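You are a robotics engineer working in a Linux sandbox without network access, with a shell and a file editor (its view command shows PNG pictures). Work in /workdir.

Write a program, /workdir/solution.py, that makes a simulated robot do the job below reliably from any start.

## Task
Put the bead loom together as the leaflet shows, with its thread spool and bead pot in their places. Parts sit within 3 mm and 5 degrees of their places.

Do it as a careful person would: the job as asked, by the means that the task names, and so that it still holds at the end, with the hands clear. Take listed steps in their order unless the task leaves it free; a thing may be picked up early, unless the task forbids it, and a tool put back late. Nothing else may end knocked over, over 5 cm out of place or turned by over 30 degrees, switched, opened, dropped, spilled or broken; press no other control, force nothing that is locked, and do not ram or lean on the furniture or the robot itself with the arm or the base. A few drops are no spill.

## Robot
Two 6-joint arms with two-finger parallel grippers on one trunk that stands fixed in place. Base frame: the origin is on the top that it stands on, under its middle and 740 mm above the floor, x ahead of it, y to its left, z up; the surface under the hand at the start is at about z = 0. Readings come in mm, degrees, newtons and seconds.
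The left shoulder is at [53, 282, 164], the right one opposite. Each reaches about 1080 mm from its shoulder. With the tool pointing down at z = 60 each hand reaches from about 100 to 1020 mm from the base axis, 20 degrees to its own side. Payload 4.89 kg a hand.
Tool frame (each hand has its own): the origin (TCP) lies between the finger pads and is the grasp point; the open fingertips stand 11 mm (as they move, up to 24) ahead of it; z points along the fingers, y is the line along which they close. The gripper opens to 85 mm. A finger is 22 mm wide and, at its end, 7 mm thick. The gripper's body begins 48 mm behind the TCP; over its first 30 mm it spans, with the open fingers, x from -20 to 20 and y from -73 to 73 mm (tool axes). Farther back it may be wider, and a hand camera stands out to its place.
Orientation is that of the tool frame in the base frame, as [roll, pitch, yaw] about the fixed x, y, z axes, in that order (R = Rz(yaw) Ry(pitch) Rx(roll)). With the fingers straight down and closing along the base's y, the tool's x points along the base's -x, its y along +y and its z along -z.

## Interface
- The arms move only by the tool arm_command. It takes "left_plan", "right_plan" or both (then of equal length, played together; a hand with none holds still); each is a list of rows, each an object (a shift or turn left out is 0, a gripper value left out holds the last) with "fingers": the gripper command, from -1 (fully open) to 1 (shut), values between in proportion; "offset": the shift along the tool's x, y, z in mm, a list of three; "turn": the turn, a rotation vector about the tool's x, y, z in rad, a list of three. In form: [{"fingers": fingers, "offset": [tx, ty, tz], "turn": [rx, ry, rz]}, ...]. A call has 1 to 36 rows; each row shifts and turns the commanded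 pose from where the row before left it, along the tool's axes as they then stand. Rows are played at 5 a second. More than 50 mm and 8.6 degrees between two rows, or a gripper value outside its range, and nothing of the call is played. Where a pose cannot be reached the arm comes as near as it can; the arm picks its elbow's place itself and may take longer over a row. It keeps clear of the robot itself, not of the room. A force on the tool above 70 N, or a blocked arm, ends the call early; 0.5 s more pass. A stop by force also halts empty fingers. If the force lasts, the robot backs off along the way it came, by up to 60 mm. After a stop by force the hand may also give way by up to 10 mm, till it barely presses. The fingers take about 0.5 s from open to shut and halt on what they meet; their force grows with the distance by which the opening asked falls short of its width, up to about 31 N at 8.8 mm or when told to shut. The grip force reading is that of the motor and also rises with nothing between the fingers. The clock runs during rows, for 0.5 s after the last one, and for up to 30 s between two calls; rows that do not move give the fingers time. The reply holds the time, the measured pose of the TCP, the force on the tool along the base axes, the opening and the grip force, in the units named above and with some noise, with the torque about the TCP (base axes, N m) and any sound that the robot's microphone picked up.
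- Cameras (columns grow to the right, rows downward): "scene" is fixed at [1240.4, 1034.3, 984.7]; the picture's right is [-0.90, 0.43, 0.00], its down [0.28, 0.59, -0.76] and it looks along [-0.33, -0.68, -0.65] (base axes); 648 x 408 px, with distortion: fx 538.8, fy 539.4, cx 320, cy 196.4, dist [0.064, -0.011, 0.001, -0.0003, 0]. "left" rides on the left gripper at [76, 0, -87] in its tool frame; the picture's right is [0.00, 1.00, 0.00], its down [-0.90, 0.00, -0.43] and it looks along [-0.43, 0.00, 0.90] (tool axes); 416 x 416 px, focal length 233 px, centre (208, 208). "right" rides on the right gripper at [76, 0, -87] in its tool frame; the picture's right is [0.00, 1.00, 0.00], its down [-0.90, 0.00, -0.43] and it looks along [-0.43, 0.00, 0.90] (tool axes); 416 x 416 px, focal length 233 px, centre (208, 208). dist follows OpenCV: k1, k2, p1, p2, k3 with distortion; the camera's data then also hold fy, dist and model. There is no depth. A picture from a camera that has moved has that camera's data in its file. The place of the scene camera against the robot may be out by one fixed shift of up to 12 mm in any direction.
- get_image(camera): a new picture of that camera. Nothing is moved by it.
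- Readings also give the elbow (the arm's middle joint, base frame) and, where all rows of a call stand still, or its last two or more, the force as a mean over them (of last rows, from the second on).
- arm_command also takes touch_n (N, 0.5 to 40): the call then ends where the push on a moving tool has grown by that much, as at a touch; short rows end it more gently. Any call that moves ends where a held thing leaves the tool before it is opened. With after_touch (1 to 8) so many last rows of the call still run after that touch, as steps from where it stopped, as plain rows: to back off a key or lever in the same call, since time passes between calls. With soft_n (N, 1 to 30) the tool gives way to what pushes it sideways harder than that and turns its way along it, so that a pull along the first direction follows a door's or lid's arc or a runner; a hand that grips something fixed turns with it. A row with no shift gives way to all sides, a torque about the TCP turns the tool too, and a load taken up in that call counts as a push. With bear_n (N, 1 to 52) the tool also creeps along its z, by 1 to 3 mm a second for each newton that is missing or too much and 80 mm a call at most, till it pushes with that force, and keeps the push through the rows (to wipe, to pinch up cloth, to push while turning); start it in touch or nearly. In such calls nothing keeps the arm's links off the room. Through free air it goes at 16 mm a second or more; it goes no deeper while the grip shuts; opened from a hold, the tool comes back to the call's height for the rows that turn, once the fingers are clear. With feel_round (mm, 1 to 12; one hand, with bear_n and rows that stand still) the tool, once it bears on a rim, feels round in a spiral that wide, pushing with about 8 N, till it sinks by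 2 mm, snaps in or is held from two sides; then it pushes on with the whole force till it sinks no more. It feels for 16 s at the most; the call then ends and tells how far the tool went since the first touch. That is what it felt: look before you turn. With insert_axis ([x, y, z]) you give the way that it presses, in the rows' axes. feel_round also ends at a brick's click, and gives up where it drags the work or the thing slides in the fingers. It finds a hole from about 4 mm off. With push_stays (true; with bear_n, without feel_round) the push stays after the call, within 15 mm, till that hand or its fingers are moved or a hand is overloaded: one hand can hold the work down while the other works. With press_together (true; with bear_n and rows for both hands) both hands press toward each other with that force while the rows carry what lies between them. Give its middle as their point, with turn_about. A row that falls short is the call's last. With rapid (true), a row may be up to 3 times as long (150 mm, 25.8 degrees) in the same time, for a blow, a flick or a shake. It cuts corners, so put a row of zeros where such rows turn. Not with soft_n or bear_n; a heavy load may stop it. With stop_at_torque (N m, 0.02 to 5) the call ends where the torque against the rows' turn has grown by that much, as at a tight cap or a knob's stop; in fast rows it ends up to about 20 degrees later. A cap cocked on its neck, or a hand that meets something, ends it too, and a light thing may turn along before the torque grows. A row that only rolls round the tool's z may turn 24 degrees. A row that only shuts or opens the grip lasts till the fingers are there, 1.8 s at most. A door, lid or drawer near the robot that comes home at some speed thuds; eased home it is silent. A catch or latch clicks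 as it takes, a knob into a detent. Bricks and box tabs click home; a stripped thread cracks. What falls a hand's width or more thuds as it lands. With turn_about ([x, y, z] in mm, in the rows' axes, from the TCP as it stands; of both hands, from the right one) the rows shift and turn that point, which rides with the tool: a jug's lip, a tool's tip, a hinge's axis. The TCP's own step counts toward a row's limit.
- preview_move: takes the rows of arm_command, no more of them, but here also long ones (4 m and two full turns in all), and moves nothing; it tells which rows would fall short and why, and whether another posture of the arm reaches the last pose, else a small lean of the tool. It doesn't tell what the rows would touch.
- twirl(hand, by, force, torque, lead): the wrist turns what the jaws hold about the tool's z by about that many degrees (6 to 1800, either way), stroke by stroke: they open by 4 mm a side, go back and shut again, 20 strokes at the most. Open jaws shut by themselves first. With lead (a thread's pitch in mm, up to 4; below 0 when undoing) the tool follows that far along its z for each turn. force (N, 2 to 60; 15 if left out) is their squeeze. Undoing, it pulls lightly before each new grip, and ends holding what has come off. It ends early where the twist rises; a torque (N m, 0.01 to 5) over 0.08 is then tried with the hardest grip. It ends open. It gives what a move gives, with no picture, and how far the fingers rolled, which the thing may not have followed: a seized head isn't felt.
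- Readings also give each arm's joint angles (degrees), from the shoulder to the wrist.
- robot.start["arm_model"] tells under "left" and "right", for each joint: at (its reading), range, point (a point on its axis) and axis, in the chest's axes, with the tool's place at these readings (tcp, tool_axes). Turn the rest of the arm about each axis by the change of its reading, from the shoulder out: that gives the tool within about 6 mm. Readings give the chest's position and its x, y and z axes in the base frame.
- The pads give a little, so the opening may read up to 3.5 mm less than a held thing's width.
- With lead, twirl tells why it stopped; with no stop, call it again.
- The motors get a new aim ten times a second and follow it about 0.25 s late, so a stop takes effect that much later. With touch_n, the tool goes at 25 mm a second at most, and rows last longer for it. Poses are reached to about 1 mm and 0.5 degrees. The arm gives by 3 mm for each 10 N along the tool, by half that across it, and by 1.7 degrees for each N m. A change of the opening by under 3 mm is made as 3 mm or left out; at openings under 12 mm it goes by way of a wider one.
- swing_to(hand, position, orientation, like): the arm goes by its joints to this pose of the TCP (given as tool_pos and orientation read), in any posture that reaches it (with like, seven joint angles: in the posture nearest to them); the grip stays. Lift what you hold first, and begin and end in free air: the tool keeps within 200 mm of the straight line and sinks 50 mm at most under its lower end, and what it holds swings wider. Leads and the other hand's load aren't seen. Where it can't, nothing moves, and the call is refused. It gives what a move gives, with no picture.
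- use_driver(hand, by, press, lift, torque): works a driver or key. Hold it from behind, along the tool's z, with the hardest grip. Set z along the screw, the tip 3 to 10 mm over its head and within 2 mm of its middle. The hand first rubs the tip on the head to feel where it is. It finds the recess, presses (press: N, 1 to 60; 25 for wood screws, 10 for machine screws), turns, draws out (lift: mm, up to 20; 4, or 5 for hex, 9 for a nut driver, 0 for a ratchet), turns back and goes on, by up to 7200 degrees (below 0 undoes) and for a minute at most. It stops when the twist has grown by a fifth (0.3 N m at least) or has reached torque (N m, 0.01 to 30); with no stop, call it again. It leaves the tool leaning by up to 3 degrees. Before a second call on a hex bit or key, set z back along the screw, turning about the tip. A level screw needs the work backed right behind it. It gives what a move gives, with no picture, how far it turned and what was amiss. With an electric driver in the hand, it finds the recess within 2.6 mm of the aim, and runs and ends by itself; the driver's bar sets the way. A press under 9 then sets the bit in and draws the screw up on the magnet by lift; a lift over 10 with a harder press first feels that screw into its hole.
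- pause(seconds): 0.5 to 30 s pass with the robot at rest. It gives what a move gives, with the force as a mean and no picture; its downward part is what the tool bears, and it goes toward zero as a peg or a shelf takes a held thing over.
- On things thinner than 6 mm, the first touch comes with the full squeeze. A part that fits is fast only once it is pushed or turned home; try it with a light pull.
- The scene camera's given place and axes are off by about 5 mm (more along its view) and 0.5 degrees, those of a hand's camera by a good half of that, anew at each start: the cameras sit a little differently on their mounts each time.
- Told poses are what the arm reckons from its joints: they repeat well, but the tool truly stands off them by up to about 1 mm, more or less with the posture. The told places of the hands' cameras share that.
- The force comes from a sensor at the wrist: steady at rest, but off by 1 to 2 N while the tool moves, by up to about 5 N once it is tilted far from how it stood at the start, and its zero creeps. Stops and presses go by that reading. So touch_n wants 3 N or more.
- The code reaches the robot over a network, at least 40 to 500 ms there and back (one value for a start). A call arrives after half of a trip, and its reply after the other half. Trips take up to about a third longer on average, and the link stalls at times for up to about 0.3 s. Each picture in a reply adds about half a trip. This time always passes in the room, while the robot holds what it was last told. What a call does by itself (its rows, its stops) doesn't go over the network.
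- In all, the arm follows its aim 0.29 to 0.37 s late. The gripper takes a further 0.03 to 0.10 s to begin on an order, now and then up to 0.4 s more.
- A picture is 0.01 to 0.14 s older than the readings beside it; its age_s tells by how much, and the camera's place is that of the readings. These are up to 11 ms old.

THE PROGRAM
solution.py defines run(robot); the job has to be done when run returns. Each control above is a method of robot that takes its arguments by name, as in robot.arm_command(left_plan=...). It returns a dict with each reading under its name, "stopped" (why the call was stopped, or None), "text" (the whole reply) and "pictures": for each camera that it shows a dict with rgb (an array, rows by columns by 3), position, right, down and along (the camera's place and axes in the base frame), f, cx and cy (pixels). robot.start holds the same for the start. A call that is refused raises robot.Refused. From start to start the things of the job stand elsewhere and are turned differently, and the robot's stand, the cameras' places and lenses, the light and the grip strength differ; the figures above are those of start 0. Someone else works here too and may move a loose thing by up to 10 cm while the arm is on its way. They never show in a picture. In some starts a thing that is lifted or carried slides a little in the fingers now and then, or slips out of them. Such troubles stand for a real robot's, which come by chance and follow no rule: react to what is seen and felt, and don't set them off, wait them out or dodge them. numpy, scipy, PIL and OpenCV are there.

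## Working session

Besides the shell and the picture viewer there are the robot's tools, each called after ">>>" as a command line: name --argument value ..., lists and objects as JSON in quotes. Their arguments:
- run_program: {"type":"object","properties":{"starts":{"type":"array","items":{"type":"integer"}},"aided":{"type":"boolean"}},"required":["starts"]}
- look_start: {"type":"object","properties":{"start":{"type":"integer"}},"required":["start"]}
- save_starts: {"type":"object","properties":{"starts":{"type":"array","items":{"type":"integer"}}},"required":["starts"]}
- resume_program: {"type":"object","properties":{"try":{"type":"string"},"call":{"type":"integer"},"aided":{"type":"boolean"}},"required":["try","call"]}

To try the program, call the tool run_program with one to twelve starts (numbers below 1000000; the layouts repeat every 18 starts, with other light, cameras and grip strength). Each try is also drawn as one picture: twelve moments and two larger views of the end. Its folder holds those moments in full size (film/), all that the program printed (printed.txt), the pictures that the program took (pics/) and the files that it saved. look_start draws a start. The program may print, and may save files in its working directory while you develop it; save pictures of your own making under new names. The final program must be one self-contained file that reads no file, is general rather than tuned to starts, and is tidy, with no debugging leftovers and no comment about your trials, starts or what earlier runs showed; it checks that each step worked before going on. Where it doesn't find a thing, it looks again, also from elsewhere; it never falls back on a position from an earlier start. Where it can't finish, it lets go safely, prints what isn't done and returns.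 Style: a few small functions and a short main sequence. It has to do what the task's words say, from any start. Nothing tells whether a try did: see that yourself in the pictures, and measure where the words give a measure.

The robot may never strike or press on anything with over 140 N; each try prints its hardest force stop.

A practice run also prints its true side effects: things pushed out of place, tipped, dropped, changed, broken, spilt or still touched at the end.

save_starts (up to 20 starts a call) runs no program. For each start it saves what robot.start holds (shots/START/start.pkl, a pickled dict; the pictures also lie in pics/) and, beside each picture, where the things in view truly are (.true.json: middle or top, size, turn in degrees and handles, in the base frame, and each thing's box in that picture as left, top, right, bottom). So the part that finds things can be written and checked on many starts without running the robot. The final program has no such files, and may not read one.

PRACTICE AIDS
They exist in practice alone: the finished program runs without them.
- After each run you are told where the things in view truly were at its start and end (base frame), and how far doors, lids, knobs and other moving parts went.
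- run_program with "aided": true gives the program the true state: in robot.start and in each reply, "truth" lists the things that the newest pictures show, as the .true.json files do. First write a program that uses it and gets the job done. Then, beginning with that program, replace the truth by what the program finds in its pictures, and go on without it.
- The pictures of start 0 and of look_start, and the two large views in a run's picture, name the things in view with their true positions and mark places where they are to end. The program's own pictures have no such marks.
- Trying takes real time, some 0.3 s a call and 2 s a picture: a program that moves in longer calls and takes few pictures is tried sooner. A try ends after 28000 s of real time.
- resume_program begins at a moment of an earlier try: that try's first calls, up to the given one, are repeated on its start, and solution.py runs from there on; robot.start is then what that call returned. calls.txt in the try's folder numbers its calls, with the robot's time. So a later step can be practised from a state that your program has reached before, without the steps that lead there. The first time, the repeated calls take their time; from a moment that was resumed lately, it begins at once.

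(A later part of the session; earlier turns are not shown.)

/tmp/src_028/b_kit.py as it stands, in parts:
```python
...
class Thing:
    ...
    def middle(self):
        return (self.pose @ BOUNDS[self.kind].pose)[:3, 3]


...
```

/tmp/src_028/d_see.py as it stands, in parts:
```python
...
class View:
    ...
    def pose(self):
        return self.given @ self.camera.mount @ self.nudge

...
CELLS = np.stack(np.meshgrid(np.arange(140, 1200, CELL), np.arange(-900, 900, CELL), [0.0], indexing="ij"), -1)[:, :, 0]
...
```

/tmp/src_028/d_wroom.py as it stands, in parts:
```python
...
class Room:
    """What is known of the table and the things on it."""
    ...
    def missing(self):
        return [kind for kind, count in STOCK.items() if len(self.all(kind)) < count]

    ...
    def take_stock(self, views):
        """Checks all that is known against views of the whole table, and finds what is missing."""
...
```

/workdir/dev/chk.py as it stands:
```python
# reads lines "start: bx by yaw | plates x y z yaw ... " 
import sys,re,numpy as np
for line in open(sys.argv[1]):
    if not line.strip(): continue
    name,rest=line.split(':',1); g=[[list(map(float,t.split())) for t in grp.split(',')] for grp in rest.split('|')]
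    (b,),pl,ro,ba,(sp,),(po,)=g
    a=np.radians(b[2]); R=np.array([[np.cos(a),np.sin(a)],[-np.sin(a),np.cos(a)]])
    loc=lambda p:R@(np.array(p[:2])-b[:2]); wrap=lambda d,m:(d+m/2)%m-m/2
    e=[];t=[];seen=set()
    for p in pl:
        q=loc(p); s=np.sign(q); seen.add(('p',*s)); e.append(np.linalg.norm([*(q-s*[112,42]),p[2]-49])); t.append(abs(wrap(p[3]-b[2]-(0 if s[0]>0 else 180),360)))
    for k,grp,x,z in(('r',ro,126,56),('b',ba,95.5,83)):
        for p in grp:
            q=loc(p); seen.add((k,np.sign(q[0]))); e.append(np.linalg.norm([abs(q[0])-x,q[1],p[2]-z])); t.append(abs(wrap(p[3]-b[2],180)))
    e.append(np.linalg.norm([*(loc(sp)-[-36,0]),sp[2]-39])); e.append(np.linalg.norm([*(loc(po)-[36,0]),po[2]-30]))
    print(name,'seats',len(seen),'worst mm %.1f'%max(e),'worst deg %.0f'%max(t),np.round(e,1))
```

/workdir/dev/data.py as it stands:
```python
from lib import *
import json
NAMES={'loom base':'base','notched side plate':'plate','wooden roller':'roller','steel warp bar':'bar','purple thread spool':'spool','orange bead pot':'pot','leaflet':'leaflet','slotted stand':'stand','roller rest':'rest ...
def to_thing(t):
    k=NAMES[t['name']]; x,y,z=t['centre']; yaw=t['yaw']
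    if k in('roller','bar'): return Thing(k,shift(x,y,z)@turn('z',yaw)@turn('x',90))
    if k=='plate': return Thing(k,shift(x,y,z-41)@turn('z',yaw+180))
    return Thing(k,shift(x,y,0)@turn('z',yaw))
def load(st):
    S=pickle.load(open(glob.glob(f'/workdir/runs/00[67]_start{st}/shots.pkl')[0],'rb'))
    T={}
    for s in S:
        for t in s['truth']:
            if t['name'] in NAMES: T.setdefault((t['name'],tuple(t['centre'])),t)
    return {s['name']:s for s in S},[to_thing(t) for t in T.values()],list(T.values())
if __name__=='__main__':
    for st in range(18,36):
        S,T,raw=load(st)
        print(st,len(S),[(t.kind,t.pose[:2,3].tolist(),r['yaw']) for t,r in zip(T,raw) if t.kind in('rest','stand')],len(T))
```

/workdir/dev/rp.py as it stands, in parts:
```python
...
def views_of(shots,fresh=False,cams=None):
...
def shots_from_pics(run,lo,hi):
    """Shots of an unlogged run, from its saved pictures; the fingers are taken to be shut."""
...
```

```bash
cd /workdir && sed -n 1300,1802p solution.py
```

```text
def leaflet_poses(leaflet, things, room):
    """A grid of places and turns that has the leaflet's own pose in it.

    Gives the poses with room for it, how crowded each is, and the pairs of them that are neighbours.
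    """
    clearance = ndimage.distance_transform_edt(room.ground | (ground_clearance([leaflet]) < CELL)) * CELL - CELL
    clearance = np.minimum(clearance, ground_clearance([thing for thing in things if thing is not leaflet]))
    for mirror in SIDES.values():
        clearance = np.minimum(clearance, np.linalg.norm((CELLS - SHOULDER * mirror)[..., :2], axis=-1) - 125)
    nearness = np.where(clearance < CELL, 1e4, np.exp(-clearance / 5)) * (ground_clearance([leaflet]) > CELL)
    x, y = leaflet.pose[:2, 3] % 10
    places = np.stack(np.meshgrid(np.arange(390 + x, 660, 10), np.arange(-800 + y, 800, 10), [0], indexing="ij"), -1)
    turns = np.array([moved(leaflet.pose, -leaflet.pose[:3, 3]) @ spin for spin in spins(5)])
    patch = (CELLS[:99, :99] - CELLS[49, 49]).reshape(-1, 3)
    footprints = [np.float64(BOUNDS["leaflet"].at(pose).distance(patch) < 0).reshape(99, 99) for pose in turns]
    crowded = np.concatenate([look_up(cv2.filter2D(nearness, -1, each), places) for each in footprints], -1)
    roomy = (crowded < 1e4) & (look_up(ndimage.distance_transform_edt(room.top), places) * CELL > 55)
    roomy[[0, -1]] = False
    i, j, k = np.nonzero(roomy)
    poses, index = turns[k], np.full(roomy.shape, -1)
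    poses[:, :3, 3], index[roomy] = places[i, j, 0], np.arange(len(k))
    pairs = np.vstack([np.c_[index[roomy], np.roll(index, step, (0, 1, 2))[roomy]]
                       for step in product((-1, 0, 1), repeat=3) if step > (0, 0, 0)])
    return poses, np.sqrt(np.abs(crowded[roomy])), pairs[pairs[:, 1] >= 0]


def clear_of_shoulder(poses, side, tools):
    """Whether a leaflet at these poses clears the upper arm's housing, which swings forward as the hand goes out."""
    housings = arm_at(side, joints_for(side, tools, 12))[1][..., :1, :]
    return SHAPES["leaflet"][0].distance(carry(inverse(poses), housings)[:, 0]) > 87


def plan_shove(leaflet, regret, things, room):
    """The way to slide a leaflet to the pose that is least regretted among those that it can get to, or None."""
    poses, crowded, pairs = leaflet_poses(leaflet, things, room)
    lengths = np.linalg.norm((poses[pairs[:, 0]] - poses[pairs[:, 1]]) @ np.diag([140, 0, 0, 1]), axis=(1, 2))
    regrets, shoves = regret(poses) + 6 * crowded, []
    clear = np.all([clear_of_shoulder(poses, side, hover(side, *PARKED)) for side in SIDES], 0)
    for side, grip in product(SIDES, PINCHES):
        tools = poses @ grip.tool
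        reached = np.isfinite(joints_for(side, np.stack([tools, tools @ shift(0, 0, -PINCH_BACK_OFF)]), -3)).all((0, 2))
        reached &= clear & clear_of_shoulder(poses, side, tools)
        effort = (1 + 6 * crowded) * np.linalg.norm(poses[:, :3, 3] - SHOULDER * SIDES[side], axis=1) / 500
        kept = reached[pairs].all(1)
        graph = sparse.csr_matrix(((lengths * effort[pairs].mean(1))[kept], pairs[kept].T), (len(poses),) * 2)
        starts = np.flatnonzero(reached & (near(leaflet.pose)(poses) < 25))
        if len(starts):
            efforts, previous, _ = dijkstra(graph, False, starts, True, min_only=True)
            way = [np.argmin(regrets + 0.02 * efforts)]
            cost = regrets[way[0]] + 0.02 * efforts[way[0]]
            while previous[way[0]] >= 0:
                way.insert(0, previous[way[0]])
            shoves.append(Shove(leaflet, side, grip, rounded(np.vstack([[leaflet.pose], poses[way]])), cost))
    return min(shoves, key=lambda shove: shove.cost, default=None)


def rounded(way):
    """The same way with its corners smoothed."""
    track = np.c_[way[:, :2, 3], np.unwrap(np.arctan2(way[:, 1, 0], way[:, 0, 0]))]
    x, y, yaw = ndimage.gaussian_filter1d(np.pad(track, ((3, 3), (0, 0)), "edge"), 1.0, 0, mode="nearest").T
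    return step_pose(np.c_[x, y, np.zeros((len(x), 3)), yaw])


def aside(direction):
    """The regret for a leaflet that should stand far to the left (1) or right (-1), and near the robot."""
    return lambda poses: (carry(poses, BOUNDS["leaflet"].corners()) @ [0.35, -direction, 0]).max(-1)


def near(goal):
    """The regret for a leaflet that should stand at this pose: how far off its corners are."""
    return lambda poses: np.linalg.norm(carry(poses - goal, BOUNDS["leaflet"].corners()), axis=-1).max(-1)


def shoved(clearing, leaflet, regret, room):
    """The clearing that comes of one more shove, or the same one where that gains little."""
    shoves, things = clearing
    shove = plan_shove(leaflet, regret, things, room)
    if not shove or regret(shove.way[-1]) > regret(leaflet.pose) - 35:
        return clearing
    return shoves + [shove], [Thing("leaflet", shove.way[-1]) if thing is leaflet else thing for thing in things]


def clearings(room, homes):
    """Ways to arrange the leaflets: for each the shoves that it takes, and all things as they would then stand."""
    found = [([], room.things)]
    if room.ground is not None:
        right, left = sorted(room.all("leaflet"), key=lambda leaflet: leaflet.pose[1, 3])
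        found += [shoved(found[0], left, aside(1), room), shoved(found[0], right, aside(-1), room)]
        found += [shoved(found[1], right, aside(direction), room) for direction in (-1, 1)]
        found += [shoved(found[0], leaflet, near(home), room) for leaflet, home in homes.items()]
    return list({id(clearing): clearing for clearing in found}.values())


# ---------------------------------------------------------------- moving

class Setback(Exception):
    """A step did not work out."""


class Surprise(Setback):
    """A step was sound, but a thing slipped or was not where it had been."""


def straight(start, end):
    """Poses along the straight way from one pose to another."""
    return np.array([start @ step_pose(share * step_between(start, end)) for share in np.linspace(0, 1, 9)])


def rows_along(poses, stride):
    """Rows that lead through closely spaced poses, gently at both ends and by at most stride mm each."""
    steps = np.array([step_between(a, b) for a, b in zip(poses, poses[1:])])
    lengths = np.maximum(np.linalg.norm(steps[:, :3], axis=1), 330 * np.linalg.norm(steps[:, 3:], axis=1))
    ends = np.r_[0, np.cumsum(lengths + 1e-6)]
    count = int(np.ceil(ends[-1] / stride)) + 2 * (ends[-1] > stride)
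    speeds = np.minimum(np.minimum(np.arange(count), np.arange(count)[::-1]) + 1, 3)
    stops = np.interp(np.r_[0, np.cumsum(speeds)] / speeds.sum() * ends[-1], ends, np.arange(len(ends)))
    index = np.minimum(stops.astype(int), len(steps) - 1)
    poses = [poses[i] @ step_pose((stop - i) * steps[i]) for i, stop in zip(index, stops)]
    steps = [step_between(a, b).tolist() for a, b in zip(poses, poses[1:])]
    return [{"offset": step[:3], "turn": step[3:]} for step in steps]


class Hand:
    """One arm with its gripper and camera."""

    def __init__(self, robot, side):
        self.robot, self.side, self.reading, self.camera = robot, side, robot.start, Camera()
        self.held = self.grip = self.hold = None      # the thing in the fingers, its grip, its pose in the tool

    @property
    def pose(self):
        return shift(*self.reading[self.side + "_tool_pos"]) @ turn("xyz", *self.reading[self.side + "_orientation"])

    @property
    def gap(self):
        return self.reading[self.side + "_finger_gap"]

    @property
    def side_load(self):
        return np.hypot(*self.reading[self.side + "_force"][:2])

    def tool_over(self, target, height):
        """The tool's pose that has the held thing this far above a target."""
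        return moved(target, height * UP) @ inverse(self.hold)

    def height_over(self, target):
        return self.held.pose[2, 3] - target[2, 3]

    def command(self, rows, **options):
        """Plays the rows; tells whether they ended at a touch."""
        for first in range(0, len(rows), 36):
            try:
                self.reading = self.robot.arm_command(**{self.side + "_plan": rows[first:first + 36]}, **options)
            except self.robot.Refused as refusal:
                raise Setback(f"the {self.side} arm refused a move: {refusal}")
            stop = self.reading["stopped"] or ""
            if self.held:
                self.held.pose = self.pose @ self.hold
                if self.gap < self.grip.width / 2 or "left the tool" in stop:
                    kind, self.held = self.held.kind, None
                    raise Surprise(f"the {kind} slipped out of the fingers")
            if "as was asked" in stop:
                return True
            if stop and "feel_round" not in options:
                raise Setback(f"the {self.side} arm {stop}")
        return False

    def follow(self, poses, stride, **options):
        """Moves through closely spaced poses; tells whether it ended at a touch."""
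        return self.command(rows_along(poses, stride) + [{}], **options)

    def slide(self, pose, stride=15.0, **options):
        return self.follow(straight(self.pose, pose), stride, **options)

    def travel(self, pose, things):
        """Moves to a pose by a way that is clear of the things."""
        balls = finger_balls(round(self.gap))
        if self.held:
            balls = np.vstack([balls, balls_of(Thing(self.held.kind, self.hold).solids())])
        start, end = joints_for(self.side, self.pose, 12), joints_for(self.side, pose, 6)
        others = [thing for thing in things if thing is not self.held]
        route = np.isfinite(start + end).all() and find_route(self.side, start, end, balls, others)
        if not route:
            raise Setback(f"the {self.side} arm has no free way")
        for a, b in zip([start] + route, route):
            self.follow(arm_at(self.side, joint_line(a, b))[0], 32 if self.held else 45)
        if np.linalg.norm(self.pose[:3, 3] - pose[:3, 3]) > 10:
            raise Setback(f"the {self.side} arm fell short")

    def set_gap(self, gap):
        self.command([{"fingers": float(np.clip(1 - gap / 42.5, -1, 1))}, {}])

    def grasp(self, thing, grip):
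        """Moves in on a thing by touch, and shuts the fingers on it."""
        tool = thing.pose @ grip.tool
        self.slide(tool @ shift(0, 0, -45))
        self.slide(tool, 5, touch_n=4)
        if np.linalg.norm(self.pose[:3, 3] - tool[:3, 3]) > 5:
            raise Setback(f"the fingers met something on their way to the {thing.kind}")
        self.set_gap(0)
        if not max(grip.width - 6, 1) < self.gap < grip.width + 3:
            raise Setback(f"the fingers did not shut on the {thing.kind}")
        self.held, self.grip, self.hold = thing, grip, inverse(grip.tool)

    def release(self, opening, back_off):
        self.held = None
        self.set_gap(opening)
        self.slide(self.pose @ shift(0, 0, -back_off), 10)

    def view(self):
        picture = self.robot.get_image(camera=self.side)["pictures"][self.side]
        return View(picture, self.camera, [solid.at(self.pose, 1) for solid in finger_solids(self.gap) + PALM])


# ---------------------------------------------------------------- the job

LOOKOUTS = [(450, -260, 450, 0, 0), (480, -520, 430, 0, 15), (720, -560, 310, 35, -20), (820, -560, 310, 100, -20),
            (820, -200, 310, 100, -20), (720, -30, 310, 35, -20), (820, -300, 310, -100, -20)]


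class Job:
    def __init__(self, robot):
        self.hands, self.room = {side: Hand(robot, side) for side in SIDES}, Room()
        self.chance = np.random.default_rng(0)
        self.busy = None        # the hand that is out over the table
        self.homes = {}         # where each leaflet stood before it was first moved
        self.failed = []        # transfers that did not work out
        self.missed = []        # kinds and poses of things that did not show from close by
        self.looks = 0

    def use(self, side):
        """Parks the other hand, so that this one has the table to itself."""
        if self.busy and self.busy.side != side:
            self.park()
        self.busy = self.hands[side]
        return self.busy

    def park(self):
        if self.busy:
            self.busy.travel(hover(self.busy.side, *PARKED), self.room.things)
        self.busy = None

    def look_round(self, side):
        """Pictures of one half of the table, from other places each time."""
        hand, views = self.use(side), []
        hand.set_gap(0)
        for lookout in LOOKOUTS:
            change = self.chance.uniform(-1, 1, 5) * [30, 50, 0, 20, 0] * (self.looks > 0)
            with suppress(Setback):
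                hand.travel(hover(side, *(lookout + change)), self.room.things)
                views.append(hand.view())
        if hand.camera.grey is None:
            hand.camera.grey = commonest_grey(views)
        return views

    def survey(self):
        """Finds out where everything is, looking again while something is missing."""
        views = [self.busy.view()] if self.busy else []
        for _ in range(3):
            views += [view for side in sorted(SIDES, key=lambda side: self.hands[side] is not self.busy)
                      for view in self.look_round(side)]
            self.looks += 1
            self.room.take_stock(views)
            if not self.room.missing():
                break

    def confirm(self, thing, view):
        """Corrects a thing's pose from close by. One that hardly shows is believed once a survey finds it again."""
        missed_here = any(kind == thing.kind and max(mismatch(kind, thing.pose, pose)) < 7
                          for kind, pose in self.missed)
        if not self.room.recheck(thing, [view]) and not missed_here:
            self.missed.append((thing.kind, thing.pose))
            raise Surprise(f"the {thing.kind} is not where it should be")

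    def best_transfer(self, parts, targets, options):
        """The cheapest transfer of one of the parts to one of the targets, and the shoves that have to come first."""
        best, limit = (None, []), 30.0
        for (shoves, things), part in product(options, parts):
            transfer = plan_transfer(part, targets, things, self.failed, limit - SHOVE_COST * len(shoves))
            if transfer:
                best, limit = (transfer, shoves), transfer.cost + SHOVE_COST * len(shoves)
        return best

    def stopovers(self, part, attitudes):
        """Poses in which a part could be set down on the table, at random."""
        room = self.room
        free = room.top if room.ground is None else room.top & room.ground
        clearance = np.minimum(ground_clearance(room.besides(part)), ndimage.distance_transform_edt(free) * CELL)
        spots = CELLS[(clearance > BOUNDS[part.kind].half.max() + 25) & (np.abs(CELLS[..., 0] - 780) < 130)]
        for spot in self.chance.permutation(spots)[:60]:
            yield shift(*spot) @ turn("z", self.chance.uniform(0, 360)) @ self.chance.choice(attitudes)

    def detours(self, part, seats, options, stops):
        """Transfers that set a part down where other grips get it to a seat, with so many stops in all.

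        Each comes with the shoves before it, and costs as much as the whole way.
        """
        ways_in = [option for option in options if can_take(part, option[1])]
        for pose in self.stopovers(part, ATTITUDES[part.kind]):
            there, shoves = self.best_transfer([part], [pose], ways_in)
            if not there:
                continue
            later = Thing(part.kind, pose)
            then = [(shoves, [later if thing is part else thing for thing in things]) for shoves, things in options]
            if stops > 1:
                onward = next(self.detours(later, seats, then, stops - 1), [None])[0]
            else:
                onward = self.best_transfer([later], seats, then)[0]
            if onward:
                yield replace(there, cost=there.cost + SHOVE_COST * len(shoves) + onward.cost), shoves

    def inspect(self, part, view):
        """Corrects the pose of a part, and first that of what it sits in."""
        holder = seat_of(part, self.room.things)[0]
        for thing in [holder, part] if holder else [part]:
            self.confirm(thing, view)

    def take(self, hand, transfer):
        """Takes hold of a part, if it lies as planned. Tells whether it did."""
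        part, grip = transfer.part, transfer.grip
        planned, symmetry = part.pose, inverse(part.pose) @ transfer.source
        hand.set_gap(grip.opening)
        hand.travel(transfer.source @ grip.tool @ shift(0, 0, -BACK_OFF), self.room.things)
        self.inspect(part, hand.view())
        if max(mismatch(part.kind, part.pose, planned)) > 7 or seat_of(part, self.room.all("base"))[0]:
            return False
        part.pose = part.pose @ symmetry
        hand.grasp(part, grip)
        return True

    def aim(self, hand, holder):
        """Looks at how the held part lies in the fingers, and at the thing that it is to go into."""
        part, view = hand.held, hand.view()
        part.pose = hand.pose @ inverse(hand.grip.tool)
        merit, pose = locate_held(part, hand.pose, view, self.room.besides(part))
        if merit > FOUND:
            part.pose = pose
        hand.hold = inverse(hand.pose) @ part.pose
        if holder:
            self.confirm(holder, view)

    def is_down(self, hand, height):
        """Whether the held part is seated with the hand this far above its place, as it may slide in the fingers."""
        if height > MOST_SLIP[hand.held.kind]:
            return False
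        if height < LOWEST_RIM:
            return True
        part, view, others = hand.held, hand.view(), self.room.besides(hand.held)
        seated, *above = (locate_held(Thing(part.kind, moved(part.pose, -slid * UP)), hand.pose, view, others)[0]
                          for slid in (height, max(height - ENTRY[part.kind], 0), 0))
        return seated > max(above)

    def line_up(self, hand, target, holder):
        """Brings the held part close over a target, aiming anew on the way down. Gives the target as last seen."""
        kind = hand.held.kind
        frame = holder or Thing(kind, target)
        place = inverse(frame.pose) @ target
        hand.travel(hand.tool_over(target, RISE[kind]), self.room.things)
        for height in (RISE[kind], ENTRY[kind] + 5):
            hand.slide(hand.tool_over(frame.pose @ place, height), 5, touch_n=4)
            self.aim(hand, holder)
        target = frame.pose @ place
        hand.slide(hand.tool_over(target, hand.height_over(target)), 3)
        return target

    def put_down(self, hand, target):
        """Lowers the held part onto a target by touch, feeling for the seat if it is one, and lets go of it there."""
        part, entry = hand.held, ENTRY[hand.held.kind]
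        holder = seat_of(Thing(part.kind, target), self.room.things)[0]
        target = self.line_up(hand, target, holder)
        hand.slide(hand.tool_over(target, -8), 2, touch_n=4)
        askew = part.kind == "plate" and hand.height_over(target) > entry + 2.5      # it could wedge in its slot
        if holder and hand.height_over(target) > 3 and not askew:      # a harder press would turn it in the fingers
            hand.command([{}, {}], bear_n=3, feel_round=4, insert_axis=(-hand.pose[2, :3]).tolist())
        height = hand.height_over(target)
        if holder and not self.is_down(hand, height):
            hand.slide(moved(hand.pose, entry * UP), 5)
            raise Setback(f"the {part.kind} does not go in")
        self.room.in_doubt |= height > 3
        part.pose = target
        hand.release(hand.grip.opening, BACK_OFF)

    def set_aside(self, hand, source):
        """Stands the held part on the table, where it comes straight and can be taken afresh; else at its source."""
        part = hand.held
        hand.slide(moved(hand.pose, 25 * UP), 5)
        spots = self.stopovers(part, ATTITUDES[part.kind][:1])
        spot = plan_set_down(hand.side, part, hand.grip, spots, self.room.things)
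        self.put_down(hand, source if spot is None else spot)

    def transfer(self, transfer):
        """Moves a part to its target and checks it there; a part that does not get there is set aside."""
        hand, part = self.use(transfer.side), transfer.part
        if not self.take(hand, transfer):
            return
        source = part.pose
        try:
            hand.slide(moved(hand.pose, RISE[part.kind] * UP), 6)
            self.put_down(hand, transfer.target)
        except Setback:
            if hand.held:
                self.set_aside(hand, source)
            else:
                part.pose = source
            raise
        self.inspect(part, hand.view())

    def shove(self, shove):
        """Pinches a leaflet by its top edge and slides it along its way."""
        hand, leaflet, grip = self.use(shove.side), shove.leaflet, shove.grip
        hand.set_gap(grip.opening)
        hand.travel(leaflet.pose @ grip.tool @ shift(0, 0, -PINCH_BACK_OFF), self.room.things)
        self.homes.setdefault(leaflet, leaflet.pose)
        hand.grasp(leaflet, grip)
        way = moved(shove.way, SKIM * UP) @ grip.tool
        hand.slide(moved(hand.pose, SKIM * UP), 4)
        if hand.follow(np.vstack([[hand.pose], way[3:]]), 20, touch_n=8):
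            raise Setback("the leaflet met something on its way")
        self.room.in_doubt |= hand.side_load > 4
        hand.slide(moved(way[-1], -(SKIM + 4) * UP), 3, touch_n=5)
        if near(shove.way[-1])(grounded(leaflet.pose)) > 25:
            raise Setback("the leaflet did not get to its place")
        leaflet.pose = shove.way[-1]
        hand.release(grip.opening, PINCH_BACK_OFF)

    def assemble(self):
        """Takes the next step in building the loom. Tells whether there was one."""
        parts, seats = self.room.open_work()
        if not parts:
            return False
        options = clearings(self.room, self.homes)
        transfer, shoves = self.best_transfer(parts, seats, options)
        for stops in (1, 2):
            if not transfer:
                detours = [each for part in parts for each in islice(self.detours(part, seats, options, stops), 5)]
                transfer, shoves = min(detours, key=lambda detour: detour[0].cost, default=(None, []))
        if shoves:
            self.shove(shoves[0])
        elif transfer:
            try:
                self.transfer(transfer)
            except Setback as setback:
                self.failed += [] if isinstance(setback, Surprise) else [transfer]
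                raise
        return bool(transfer)

    def displaced(self, by):
        return [leaflet for leaflet, home in self.homes.items() if near(home)(leaflet.pose) > by]

    def tidy(self):
        """Slides a leaflet back to where it stood, the one moved last if it can. Tells whether there was one."""
        shoves = [plan_shove(leaflet, near(self.homes[leaflet]), self.room.things, self.room)
                  for leaflet in self.displaced(28)[::-1]]
        shoves = [shove for shove in shoves if shove and near(shove.way[0])(shove.way[-1]) > 12]
        if shoves:
            self.shove(min(shoves, key=lambda shove: near(self.homes[shove.leaflet])(shove.way[-1]) > 25))
        return bool(shoves)

    def let_go(self):
        """Gets the busy hand free: sets down what it still holds, opens and backs away."""
        hand = self.busy
        if hand and hand.held:
            with suppress(Setback):
                hand.slide(moved(hand.pose, -hand.held.middle * UP), 4, touch_n=4)
        if hand:
            with suppress(Setback):
                hand.release(hand.gap + 12, BACK_OFF)
        for leaflet in self.room.all("leaflet"):
            leaflet.pose = grounded(leaflet.pose)

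    def persist(self, step, tries):
        """Repeats a step while there is one to take, taking stock anew after each setback."""
        for _ in range(tries):
            try:
                if self.room.in_doubt:
                    self.survey()
                if not step():
                    return
            except Setback as setback:
                print(f"Setback: {setback}.")
                self.let_go()
                self.room.in_doubt = True

    def undone(self):
        """What the last look showed to be left to do."""
        room = self.room
        seated = [part.kind for base in room.all("base") for part in room.riders(base)]
        lacking = {kind: len(places) - seated.count(kind) for kind, places in PLACES.items()}
        lacking["leaflet"] = len(self.displaced(45))
        return [f"{count} x {kind} not in place" for kind, count in lacking.items() if count > 0]


def run(robot):
    job = Job(robot)
    for _ in range(3):
        job.persist(job.assemble, 30)
        job.persist(job.tidy, 10)
        job.room.in_doubt = True
        job.persist(job.park, 3)
        if not job.undone():
            print("The loom is put together.")
            return
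    print("Not done:", "; ".join(job.undone()))
```

```bash
cd /workdir && cat > /tmp/e028.txt <<'EOF'
210: 805 69 86|756 -40 49 -93,840 -45 49 -93,854 179 49 86,770 184 49 86|798 -56 56 -94,812 195 56 86|811 165 83 86,799 -25 83 87|802 34 39|808 106 30
211: 857 -93 2|747 -138 49 -178,744 -54 49 -178,971 -132 49 2,968 -48 49 2|984 -89 56 -179,731 -97 56 -178|762 -96 83 2,953 -90 83 2|821 -94 39|893 -92 30
213: 839 -73 -133|732 -126 49 -133,793 -184 49 -133,885 37 49 47,946 -20 49 47|753 -166 56 46,925 18 56 -133|904 -4 83 -133,774 -143 83 -133|864 -47 39|815 -99 30
214: 793 12 -69|795 -108 49 -69,873 -77 49 -69,791 131 49 112,713 100 49 111|748 128 56 -69,839 -106 56 111|828 -77 83 111,759 100 83 111|780 45 39|807 -22 30
215: 924 5 -90|882 -108 49 -90,967 -107 49 -90,881 116 49 91,965 117 49 91|922 131 56 91,924 -121 56 -90|923 100 83 90,924 -90 83 90|923 41 39|924 -31 30
216: 843 -49 89|882 -162 49 -91,798 -160 49 -91,803 64 49 89,887 62 49 89|846 78 56 89,840 -175 56 89|841 -144 83 -92,845 46 83 -91|842 -85 39|844 -13 30
217: 768 46 -91|809 -67 49 -91,725 -66 49 -91,728 159 49 89,812 158 49 89|767 -80 56 89,770 172 56 89|767 -49 83 -91,771 141 83 89|769 83 39|768 11 30
218: 871 13 95|838 -103 49 -85,922 -96 49 -85,903 128 49 95,820 121 49 94|882 -113 56 94,861 138 56 -85|862 108 83 -86,879 -83 83 95|873 -24 39|867 48 30
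219: 840 -47 89|884 65 49 89,800 66 49 89,797 -158 49 -91,881 -159 49 -91|838 -173 56 -90,842 79 56 89|839 -142 83 -91,841 49 83 89|840 -83 39|841 -11 30
EOF
python3 dev/chk.py /tmp/e028.txt; ls dev runs/028_start212 runs/028_start212/film; cat dev/mc2.py; cat dev/mc0.py; cat dev/rp.py
```

```text
210 seats 8 worst mm 1.9 worst deg 1 [0.7 1.1 1.4 1.  1.9 1.8 1.  1.4 1.  1.2]
211 seats 8 worst mm 1.1 worst deg 1 [1.  1.  1.1 1.  1.1 0.4 0.6 0.6 0.3 0.3]
213 seats 8 worst mm 1.2 worst deg 1 [0.3 0.6 0.6 0.3 0.9 1.2 0.9 0.2 0.6 0.6]
214 seats 8 worst mm 1.6 worst deg 1 [1.1 0.8 1.2 1.6 1.6 0.9 0.8 1.2 0.6 1.2]
215 seats 8 worst mm 2.0 worst deg 1 [1.  1.  1.4 1.  2.  0.  1.1 0.5 1.  0. ]
216 seats 8 worst mm 1.3 worst deg 1 [1.1 1.1 0.3 0.3 1.3 0.8 0.6 0.6 0.4 0.4]
217 seats 8 worst mm 1.4 worst deg 0 [1.  1.2 0.3 0.8 1.2 0.2 0.8 1.4 1.1 1.2]
218 seats 8 worst mm 1.6 worst deg 1 [1.2 1.2 0.2 0.6 0.5 1.1 0.7 0.9 1.6 1.2]
219 seats 8 worst mm 1.2 worst deg 1 [0.8 0.3 1.  1.2 0.2 0.2 0.8 0.8 0.6 0.4]
dev:
a1.py
a2.py
a3.py
b.sh
b1.py
b2.py
build.sh
c1.py
c2.py
chk.py
cover.py
data.py
dry.py
e1.py
f1.py
f184.py
f2.py
f3.py
f4.py
force.py
force2.py
g1.py
g184.py
h1.py
k0.py
k1.py
l1.py
lg.py
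lib.py
m1.py
m2.py
mc
mc0.py
mc1.py
mc2.py
mc3.py
measure.py
p1.py
p2.py
p3.py
p4.py
p5.py
p6.py
p7.py
p8.py
p9.py
pics.py
q1.py
q2.py
r1.py
r2.py
rect.py
rp.py
s1.py
sheet.py
sv.py
t1.py
t2.py
w1.py
w2.py
w3.py
x1.py
x2.py
x3.py
x4.py
x5.py
y1.py
y2.py
z.py

runs/028_start212:
calls.txt
film
film.png
pics
printed.txt
solution.py

runs/028_start212/film:
00_0s.png
01_25s.png
02_50s.png
03_100s.png
04_132s.png
05_186s.png
06_230s.png
07_288s.png
08_392s.png
09_501s.png
10_645s.png
11_797s.png
# can the planner get a fallen part into a seat?
import sys; sys.path.insert(0,'/workdir/dev')
from rp import *
lib.note=lambda *a:None
exec(os.environ.get('PRE','pass'),lib.__dict__)
class R: start={}
cases=pickle.load(open('/workdir/dev/mc/cases.pkl','rb'))
def setup(k):
    lay,n,kind,pose=cases[k]; states,top,ground=pickle.load(open(f'/workdir/dev/mc/s{lay}.pkl','rb')); s=states[n]
    job=Job(R); room=job.room; room.things=[Thing(*t) for t in s['things']]; room.top,room.ground=top,ground
    job.homes={room.things[i]:h for i,h in s['homes'].items()}; part=room.things[s['i']]; part.pose=pose; return job,part
if __name__=='__main__':
  for k,(lay,n,kind,pose) in enumerate(cases):
    if not eval(sys.argv[1]): continue
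    job,part=setup(k); room=job.room; t0=time.time(); seats=room.open_work()[1]; res='FAIL'
    for options in ([([],room.things)],None):
        options=options or clearings(room,job.homes)
        t=job.best_transfer([part],seats,options)[0]
        if t: res='direct %.0f'%t.cost; break
    else:
        for stops in (1,2):
            d=next(job.detours(part,seats,options,stops),None)
            if d: res='detour%d %.0f'%(stops,d[0].cost); break
    ax=pose[:3,{'plate':1}.get(kind,2)]
    print(k,lay,n,kind,part.middle.round(),'ax %.0f'%np.degrees(np.arccos(abs(ax[2]))),res,'%.0fs'%(time.time()-t0),flush=True)
# record the state before each transfer in a plan-only rehearsal of each layout
import sys; sys.path.insert(0,'/workdir/dev')
from rp import *
lib.note=lambda *a:None
runs={}
for d in sorted(glob.glob('/workdir/runs/0[12][0-9]_*'))[::-1]:
    if d.split('/')[-1][:3]>='012' and os.path.exists(d+'/events.pkl'): runs.setdefault(int(d.split('start')[1])%18,d)
class R: start={}
os.makedirs('/workdir/dev/mc',exist_ok=True)
for lay,d in sorted(runs.items()):
    if not eval(sys.argv[1]): continue
    E=pickle.load(open(d+'/events.pkl','rb')); e=[e for e in E if e['tag']=='survey' and len(e['things'])==15][0]
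    job=Job(R); room=job.room; room.things=[Thing(*t) for t in e['things']]; room.top,room.ground=e['top'],e['ground']; out=[]; t0=time.time(); states=[]
    def transfer(t):
        states.append(dict(things=[(x.kind,x.pose) for x in room.things],i=room.things.index(t.part),source=t.source,target=t.target,side=t.side,grip=(t.grip.tool,t.grip.width,t.grip.opening),homes={room.things.index(l):h for l,h in job.homes.items()}))
        t.part.pose=t.target; out.append('%s%s%.0f'%(t.part.kind[:2],t.side[0].upper(),t.cost)+'*'*(not seat_of(t.part,room.things)[0])+'w'*(t.grip.width>50))
    def shove(s): job.homes.setdefault(s.leaflet,s.leaflet.pose); s.leaflet.pose=s.way[-1]; out.append('['+s.side[0]+']')
    job.transfer,job.shove=transfer,shove
    for _ in range(30):
        if not job.assemble(): break
    for _ in range(10):
        if not job.tidy(): break
    if len(sys.argv)>2: pickle.dump((states,room.top,room.ground),open(f'/workdir/dev/mc/s{lay}.pkl','wb'))
    print(lay,' '.join(out),job.undone() or '','%.0fs'%(time.time()-t0),flush=True)
# replay helpers for runs of the real program
import sys,time; sys.path.insert(0,'/workdir/dev')
from data import *
import lib
np.set_printoptions(precision=1,suppress=True,linewidth=170)
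def load_run(run):
    d=glob.glob(f'/workdir/runs/{run}')[0]
    return pickle.load(open(d+'/shots.pkl','rb')),pickle.load(open(d+'/events.pkl','rb'))
def views_of(shots,fresh=False,cams=None):
    cams=cams or {h:Camera() for h in SIDES}
    V=[View(s['pic'],cams[s['hand']],[x.at(s['T'],1) for x in finger_solids(s['gap'])+PALM]) for s in shots]
    for h,c in cams.items():
        own=[s for s in shots if s['hand']==h]
        if not own: continue
        if fresh or own[-1]['grey'] is None: c.grey=commonest_grey([v for v in V if v.camera is c])
        else: c.grey,c.mount=own[-1]['grey'],own[-1]['mount']
    return V
def truth_of(shots):
    T={}
    for s in shots:
        for t in s['truth'] or []:
            if t['name'] in NAMES: T.setdefault((t['name'],tuple(np.round(t['centre'],0))),t)
    return [to_thing(t) for t in T.values()],list(T.values())
def mapim(m): return np.uint8(m[::-1,::-1]*255)
import json
def shots_from_pics(run,lo,hi):
    """Shots of an unlogged run, from its saved pictures; the fingers are taken to be shut."""
    out=[]
    for f in sorted(glob.glob(f'/workdir/runs/{run}/pics/*.png')):
        n,h=os.path.basename(f)[:-4].split('_')[:2]
        if h=='scene' or not lo<=int(n)<=hi: continue
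        j=json.load(open(f[:-4]+'.json')); j['rgb']=cv2.imread(f)[:,:,::-1].copy()
        C=shift(*j['position']); C[:3,:3]=Rotation.from_matrix(np.stack([j['right'],j['down'],j['along']],1)).as_matrix()
        M=shift(76,0,-87); M[:3,:3]=Rotation.from_matrix(np.array([[0,1,0],[-.9,0,-.43],[-.43,0,.9]]).T).as_matrix()
        out.append(dict(hand=h,pic=j,T=C@inverse(M),gap=0,truth=None,grey=None,name=n))
    return out
```

```bash
cd /workdir && cut -c1-170 runs/028_start212/calls.txt | sed -n 85,175p; cat dev/z.py
```

```text
85 238.4 s arm_command
86 240.2 s arm_command
87 242.7 s arm_command
88 244.5 s arm_command
89 244.6 s get_image
90 245.9 s arm_command
91 249.3 s arm_command
92 250.9 s arm_command
93 253.7 s arm_command
94 255.4 s arm_command
95 257.5 s arm_command
96 258.9 s arm_command
97 261.4 s arm_command
98 261.5 s get_image
99 263.1 s arm_command
100 267.1 s arm_command
101 267.2 s get_image
102 270.0 s arm_command
103 270.1 s get_image
104 272.9 s arm_command
105 273.0 s get_image
106 275.5 s arm_command
107 275.6 s get_image
108 279.2 s arm_command
109 279.3 s get_image
110 284.3 s arm_command
111 284.4 s get_image
112 288.5 s arm_command
113 289.8 s arm_command
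114 292.6 s arm_command
115 292.7 s get_image
116 295.5 s arm_command
117 295.6 s get_image
118 299.0 s arm_command
119 299.1 s get_image
120 302.0 s arm_command
121 302.1 s get_image
122 305.5 s arm_command
123 305.6 s get_image
124 308.4 s arm_command
125 308.5 s get_image
126 313.1 s arm_command
127 313.2 s get_image
128 339.7 s arm_command
129 341.1 s arm_command
130 346.4 s arm_command
131 348.4 s arm_command
132 351.8 s arm_command
133 353.4 s arm_command
134 355.5 s arm_command
135 371.9 s arm_command
136 373.1 s arm_command
137 374.4 s arm_command
138 377.0 s arm_command
139 377.1 s get_image
140 378.9 s arm_command
141 382.5 s arm_command
142 382.6 s get_image
143 385.6 s arm_command
144 385.8 s get_image
145 388.8 s arm_command
146 388.9 s get_image
147 392.3 s arm_command
148 392.4 s get_image
149 395.6 s arm_command
150 395.7 s get_image
151 401.5 s arm_command
152 401.6 s get_image
153 406.2 s arm_command
154 407.4 s arm_command
155 410.4 s arm_command
156 410.5 s get_image
157 413.3 s arm_command
158 413.4 s get_image
159 416.2 s arm_command
160 416.3 s get_image
161 418.9 s arm_command
162 419.0 s get_image
163 421.8 s arm_command
164 421.9 s get_image
165 425.9 s arm_command
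166 426.1 s get_image
167 430.7 s arm_command
168 430.8 s get_image
169 450.0 s arm_command
170 454.4 s arm_command
171 454.5 s get_image
172 455.9 s arm_command
173 459.2 s arm_command
174 460.6 s arm_command
175 463.4 s arm_command


# ---- development harness
import pickle, time, traceback, warnings
warnings.filterwarnings('ignore','Gimbal')
np.set_printoptions(precision=1,suppress=True,linewidth=200)
LOG=open('log.txt','w'); T0=time.time()
def note(*a):
    a=[np.r_[x[:3,3],Rotation.from_matrix(x[:3,:3]).as_euler('xyz',degrees=True)] if isinstance(x,np.ndarray) and x.shape==(4,4) else x for x in a]
    print('%4.0f'%(time.time()-T0),*a,file=LOG,flush=True)
NAMES={'loom base':'base','notched side plate':'plate','wooden roller':'roller','steel warp bar':'bar','purple thread spool':'spool','orange bead pot':'pot','leaflet':'leaflet','slotted stand':'stand','roller rest':'rest'}
SHOTS=[]; EVENTS=[]; JOB=[]
def off(thing,truth):
    c=[t for t in truth if NAMES.get(t['name'])==thing.kind]
    if not c: return thing.kind+':?'
    m=thing.middle+{'base':0,'leaflet':0}.get(thing.kind,0)*UP
    t=min(c,key=lambda t:np.linalg.norm(t['centre']-m)); d=m-t['centre']
    if thing.kind=='leaflet': d[2]=0
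    ax=thing.pose[:3,2] if thing.kind in('roller','bar') else thing.pose[:3,0]
    a=np.degrees(np.arctan2(ax[1],ax[0]))-t['yaw']+90*(thing.kind in('roller','bar'))+180*(thing.kind=='plate')
    per=360 if thing.kind in('base','plate','leaflet') else 180
    a=0 if thing.kind in('pot','spool') else (a+per/2)%per-per/2
    return '%s:%.1f,%.1f,%.1f/%.1f'%(thing.kind,*d,a)+('t%d'%t['tilt'] if t['tilt']>1 and thing.kind not in('roller','bar') else '')+'!!'*int(np.linalg.norm(d)>5 or abs(a)>6)
def audit(tag,room,*things,shot=None):
    if shot: shot.view()
    EVENTS.append(dict(tag=tag,shot=len(SHOTS),things=[(t.kind,t.pose) for t in room.things],which=[room.things.index(t) for t in things if t in room.things],top=room.top if tag=='survey' else None,ground=room.ground if tag=='survey' else None))
    truth=[t for s in (SHOTS[-13:] if tag=='survey' else SHOTS[-1:]) for t in s['truth'] or []]
    note('AUDIT',tag,*[off(t,truth) for t in things or room.things],*(['MISSING',room.missing()] if room.missing() else []))
_view=Hand.view
def view(self):
    r=self.robot.get_image(camera=self.side)
    SHOTS.append(dict(hand=self.side,name='x',pic=r['pictures'][self.side],T=self.pose,gap=self.gap,truth=r.get('truth'),held=self.held and (self.held.kind,self.hold),mount=self.camera.mount,grey=self.camera.grey,things=[(t.kind,t.pose) for t in JOB[0].room.things]))
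    note('shot',len(SHOTS)-1)
    return View(r['pictures'][self.side],self.camera,[solid.at(self.pose,1) for solid in finger_solids(self.gap)+PALM])
Hand.view=view
_init=Job.__init__
def init(self,robot): _init(self,robot); JOB.append(self)
Job.__init__=init
_run=run
def run(robot):
    try: _run(robot)
    except Exception: note(traceback.format_exc()); raise
    finally:
        pickle.dump(SHOTS,open('shots.pkl','wb')); pickle.dump(EVENTS,open('events.pkl','wb')); note('END')
```

```bash
cd /workdir && export OMP_NUM_THREADS=1 && cat dev/lib.py; cat dev/f184.py; cat dev/mc1.py; ls dev/mc runs/028_start212/pics | head -70
```

```text
import glob,pickle,os
_src=''.join(open(f).read() for f in sorted(glob.glob('/workdir/src/*.py')))
def note(*a): print(*a)
def audit(*a): pass
exec(compile(_src,'/workdir/solution_all.py','exec'))
open('/workdir/solution_all.py','w').write(_src)
def overlay(view,things,others=(),scale=3,crop=True,reach=3):
    im=cv2.resize(np.clip(view.rgb*(160/view.camera.grey),0,255).astype('u1')[:,:,::-1],None,fx=scale,fy=scale,interpolation=cv2.INTER_CUBIC)
    allp=[]
    for t in things:
        e=visible_edges(t,view,others)
        if e is None: continue
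        P,g,off,w=match_edges(e,t.pose,view,reach)
        px=(view.project(P)+.5)*scale-.5; allp.append(px)
        for p,o,ww in zip(px,off,w):
            c=(255,0,0) if ww<0.1 else (0,255,0) if abs(o)<0.7 else (0,0,255)
            cv2.circle(im,(int(round(p[0])),int(round(p[1]))),1,c,-1)
    if crop and allp:
        a=np.vstack(allp); lo=np.maximum(a.min(0)-25,0).astype(int); hi=(a.max(0)+25).astype(int)
        im=im[lo[1]:hi[1],lo[0]:hi[0]]
    return im
def tile(ims,out,cell=(400,400),cols=3):
    o=[]
    for im in ims:
        s=min(cell[0]/im.shape[1],cell[1]/im.shape[0])
        im=cv2.resize(im,None,fx=s,fy=s,interpolation=cv2.INTER_AREA if s<1 else cv2.INTER_LINEAR)[:cell[1],:cell[0]]
        c=np.zeros((cell[1],cell[0],3),'u1');c[:im.shape[0],:im.shape[1]]=im;o.append(c)
    while len(o)%cols:o.append(o[0]*0)
    cv2.imwrite(out,np.vstack([np.hstack(o[i:i+cols]) for i in range(0,len(o),cols)]))
import sys; sys.path.insert(0,'/workdir/dev')
from rp import *
lib.note=lambda *a:None
S=shots_from_pics('026_start184',1,40)+shots_from_pics('026_start184',544,575); print([s['name'] for s in S])
V=views_of(S,fresh=True); room=Room(); room.take_stock(V[:14]); print(room.missing())
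room.take_stock(V[14:])
for t in room.things: print(t.kind,t.middle.round(),Rotation.from_matrix(t.pose[:3,:3]).as_euler('xyz',degrees=True).round())
pickle.dump(([(t.kind,t.pose) for t in room.things],room.top,room.ground),open('/tmp/r184.pkl','wb'))
# sample falls: a part comes to rest near the line from its source to its target
import sys; sys.path.insert(0,'/workdir/dev')
from rp import *
def heights(things,centre,r=80):
    g=np.stack(np.meshgrid(np.arange(-r,r+1.),np.arange(-r,r+1.),indexing='ij'),-1).reshape(-1,2)+centre
    eye=np.r_[centre,1e6]; solids=[s for t in things if t.kind!='leaflet' for s in t.solids()]
    P=np.c_[g,np.zeros(len(g))]; run=cast(solids,eye,P)[0]; H=np.where(np.isfinite(run),np.linalg.norm(P-eye,axis=1)-run,0)
    return ndimage.maximum_filter(H.reshape(2*r+1,-1),2)
def dense(kind):
    P=[s.edges(np.array([1e3,700,300]),3)[0] for s in SHAPES[kind]]+[corners_of(SHAPES[kind]),speckles(SHAPES[kind])[0]]
    for s in SHAPES[kind]:
        if s.round: P+=[carry(s.pose,(DRUM_CORNERS*[1,1,f])*s.half) for f in np.linspace(0,1,8)]
        else: P+=[carry(s.pose,np.stack(np.meshgrid(*[np.linspace(-h,h,int(h/1.5)+2) for h in s.half]),-1).reshape(-1,3))]
    return np.vstack(P)-BOUNDS[kind].pose[:3,3]
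DENSE={k:dense(k) for k in PLACES}
def fall(kind,xy,things,rng):
    H=heights(things,xy); P=DENSE[kind]
    att={'plate':[1,2,1,2,1,2,1,2,3,4],'spool':[0,1,1],'pot':[0,1,1,2]}.get(kind,[0])
    R=(turn('z',rng.uniform(0,360))@ATTITUDES[kind][rng.choice(att)])[:3,:3]
    def z(R):
        Q=P@R.T; ij=np.int32(Q[:,:2].round()+80).clip(0,160); return (H[ij[:,0],ij[:,1]]-Q[:,2]).max()
    best=z(R)
    for sc in np.r_[np.full(400,.04),np.full(200,.01)]:
        R2=Rotation.from_rotvec(np.r_[rng.normal(size=2)*sc,0]).as_matrix()@R; h=z(R2)
        if h<best-1e-3: best,R=h,R2
    pose=np.eye(4); pose[:3,:3]=R; pose[:3,3]=np.r_[xy,best]-R@BOUNDS[kind].pose[:3,3]; return pose,best
if __name__=='__main__':
    rng=np.random.default_rng(1); cases=[]
    for lay in range(18):
        states,top,ground=pickle.load(open(f'/workdir/dev/mc/s{lay}.pkl','rb'))
        for n,s in enumerate(states):
            things=[Thing(*t) for t in s['things']]; part=things[s['i']]; others=[t for t in things if t is not part]
            for rep in range(2):
                for _ in range(50):
                    u=rng.uniform(); xy=((1-u)*s['source']+u*s['target'])[:2,3]+rng.normal(size=2)*(30 if part.kind=='plate' else 42)
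                    if xy[0]>1040 or look_up(ground_clearance([t for t in others if t.kind=='leaflet']),xy)<45: continue
                    pose,h=fall(part.kind,xy,others,rng)
                    if h<48: cases.append((lay,n,part.kind,pose)); break
    pickle.dump(cases,open('/workdir/dev/mc/cases.pkl','wb')); print(len(cases))
dev/mc:
cases.pkl
s0.pkl
s1.pkl
s10.pkl
s11.pkl
s12.pkl
s13.pkl
s14.pkl
s15.pkl
s16.pkl
s17.pkl
s2.pkl
s3.pkl
s4.pkl
s5.pkl
s6.pkl
s7.pkl
s8.pkl
s9.pkl

runs/028_start212/pics:
000_left.json
000_left.png
000_right.json
000_right.png
000_scene.json
000_scene.png
003_left.json
003_left.png
006_left.json
006_left.png
008_left.json
008_left.png
011_left.json
011_left.png
013_left.json
013_left.png
016_left.json
016_left.png
019_left.json
019_left.png
024_right.json
024_right.png
027_right.json
027_right.png
029_right.json
029_right.png
032_right.json
032_right.png
034_right.json
034_right.png
037_right.json
037_right.png
040_right.json
040_right.png
044_right.json
044_right.png
056_right.json
056_right.png
058_right.json
058_right.png
065_right.json
065_right.png
087_left.json
087_left.png
097_left.json
097_left.png
099_left.json
099_left.png
```

View /workdir/runs/028_start212/film/07_288s.png

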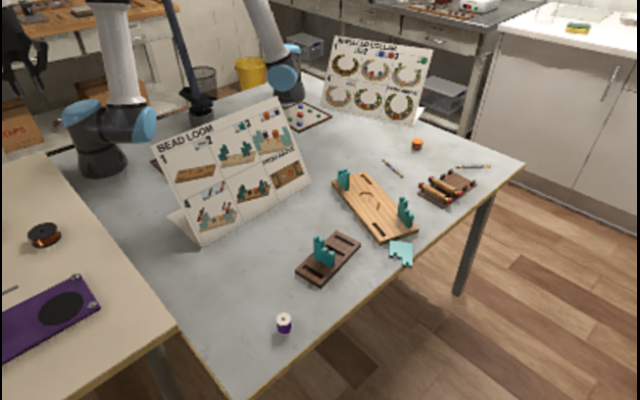

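```bash
cd /workdir && export OMP_NUM_THREADS=1 && ls runs/028_start212/pics | grep png | tr '\n' ' '; cat > dev/f212.py <<'EOF'
import sys; sys.path.insert(0,'/workdir/dev')
from rp import *
lib.note=lambda *a:None
S=shots_from_pics('028_start212',1,40)+shots_from_pics('028_start212',int(sys.argv[1]),int(sys.argv[2])); print([s['name'] for s in S])
V=views_of(S,fresh=True); room=Room(); room.take_stock(V[:14]); print(room.missing())
room.take_stock(V[14:])
for t in room.things: print(t.kind,t.middle.round(),Rotation.from_matrix(t.pose[:3,:3]).as_euler('xyz',degrees=True).round())
pickle.dump(([(t.kind,t.pose) for t in room.things],room.top,room.ground),open('/tmp/r212_%s.pkl'%sys.argv[1],'wb'))
print(CELLS[room.top][:,0].max())
EOF
python3 dev/f212.py 112 146
```

```text
000_left.png 000_right.png 000_scene.png 003_left.png 006_left.png 008_left.png 011_left.png 013_left.png 016_left.png 019_left.png 024_right.png 027_right.png 029_right.png 032_right.png 034_right.png 037_right.png 040_right.png 044_right.png 056_right.png 058_right.png 065_right.png 087_left.png 097_left.png 099_left.png 107_left.png 113_left.png 123_left.png 126_left.png 128_left.png 131_left.png 133_left.png 135_left.png 137_left.png 142_right.png 144_right.png 146_right.png 148_right.png 151_right.png 153_right.png 155_right.png 169_left.png 172_left.png 174_left.png 176_left.png 179_left.png 181_left.png 183_left.png 187_right.png 190_right.png 192_right.png 194_right.png 196_right.png 198_right.png 200_right.png 204_right.png 213_right.png 215_right.png 221_right.png 249_left.png 252_left.png 254_left.png 256_left.png 258_left.png 260_left.png 263_left.png 267_right.png 269_right.png 271_right.png 273_right.png 275_right.png 277_right.png 279_right.png 284_left.png 286_left.png 288_left.png 290_left.png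 292_left.png 294_left.png 296_left.png 301_right.png 303_right.png 305_right.png 307_right.png 309_right.png 311_right.png 313_right.png 318_left.png 320_left.png 322_left.png 324_left.png 326_left.png 328_left.png 330_left.png 334_right.png 337_right.png 339_right.png 341_right.png 343_right.png 345_right.png ['003', '006', '008', '011', '013', '016', '019', '024', '027', '029', '032', '034', '037', '040', '113', '123', '126', '128', '131', '133', '135', '137', '142', '144', '146']
[]
base [849.  89.  26.] [  0.   0. 161.]
leaflet [ 541. -177.  124.] [ 0.  0. 92.]
leaflet [403. 605. 124.] [ 0.  0. 20.]
rest [958. 332.  12.] [ 0.  0. 88.]
stand [ 913. -156.    8.] [  0.   0. 100.]
plate [729.  86.  49.] [  0.   0. -19.]
plate [ 917. -179.   46.] [   0.    0. -170.]
plate [968.  92.  49.] [  0.   0. 161.]
spool [ 992. -376.   19.] [  0.   0. 174.]
pot [740. 468.  18.] [  0.   0. 163.]
roller [955. 265.  23.] [ 90.  -0. -92.]
roller [958. 315.  22.] [91. -0. 88.]
bar [765. 296.   6.] [90.  0. 74.]
bar [949. 504.   6.] [ 90.   0. 139.]
1060.0
```

```bash
cd /workdir && export OMP_NUM_THREADS=1 && python3 - <<'EOF'
import cv2,numpy as np
fs='113_left 123_left 126_left 128_left 131_left 133_left 135_left 137_left 146_right 148_right 151_right 153_right'.split()
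ims=[cv2.imread(f'runs/028_start212/pics/{f}.png') for f in fs]
for im,f in zip(ims,fs): cv2.putText(im,f,(5,15),0,.5,(0,0,255))
cv2.imwrite('/tmp/s212.png',np.vstack([np.hstack(ims[i:i+4]) for i in range(0,12,4)]))
EOF
python3 dev/f212.py 112 156; python3 dev/f212.py 168 201
```

```text
['003', '006', '008', '011', '013', '016', '019', '024', '027', '029', '032', '034', '037', '040', '113', '123', '126', '128', '131', '133', '135', '137', '142', '144', '146', '148', '151', '153', '155']
[]
base [849.  89.  26.] [  0.   0. 161.]
leaflet [ 541. -177.  124.] [ 0.  0. 92.]
leaflet [402. 605. 124.] [ 0.  0. 20.]
rest [958. 333.  12.] [ 0.  0. 88.]
stand [ 913. -157.    7.] [ 0.  0. 99.]
plate [729.  86.  49.] [  0.   0. -19.]
plate [ 916. -180.   46.] [   0.    0. -171.]
plate [968.  92.  49.] [  0.   0. 161.]
plate [1033.   -8.    6.] [90.  0. 37.]
spool [ 993. -376.   19.] [   0.    0. -177.]
pot [740. 468.  18.] [ 0.  0. 72.]
roller [956. 265.  22.] [ 90.  -0. -92.]
roller [958. 315.  22.] [90.  0. 88.]
bar [765. 295.   6.] [90.  0. 74.]
bar [949. 504.   6.] [ 90.  -0. 139.]
1060.0
['003', '006', '008', '011', '013', '016', '019', '024', '027', '029', '032', '034', '037', '040', '169', '172', '174', '176', '179', '181', '183', '187', '190', '192', '194', '196', '198', '200']
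[]
base [849.  89.  26.] [  0.   0. 161.]
leaflet [403. 605. 124.] [ 0.  0. 20.]
leaflet [528. 199. 124.] [ 0.  0. 92.]
rest [958. 333.  12.] [ 0.  0. 87.]
stand [ 913. -157.    8.] [ 0.  0. 99.]
plate [729.  86.  49.] [  0.   0. -19.]
plate [ 916. -179.   46.] [   0.    0. -171.]
plate [968.  92.  49.] [  0.   0. 161.]
plate [1016.   15.    6.] [  90.    0. -144.]
spool [ 993. -376.   19.] [   0.    0. -176.]
pot [741. 468.  18.] [ 0.  0. 73.]
roller [956. 265.  22.] [ 90.  -0. -92.]
roller [958. 316.  22.] [90. -0. 88.]
bar [765. 296.   6.] [90.  0. 74.]
bar [949. 504.   6.] [ 90.  -0. -41.]
1060.0
```

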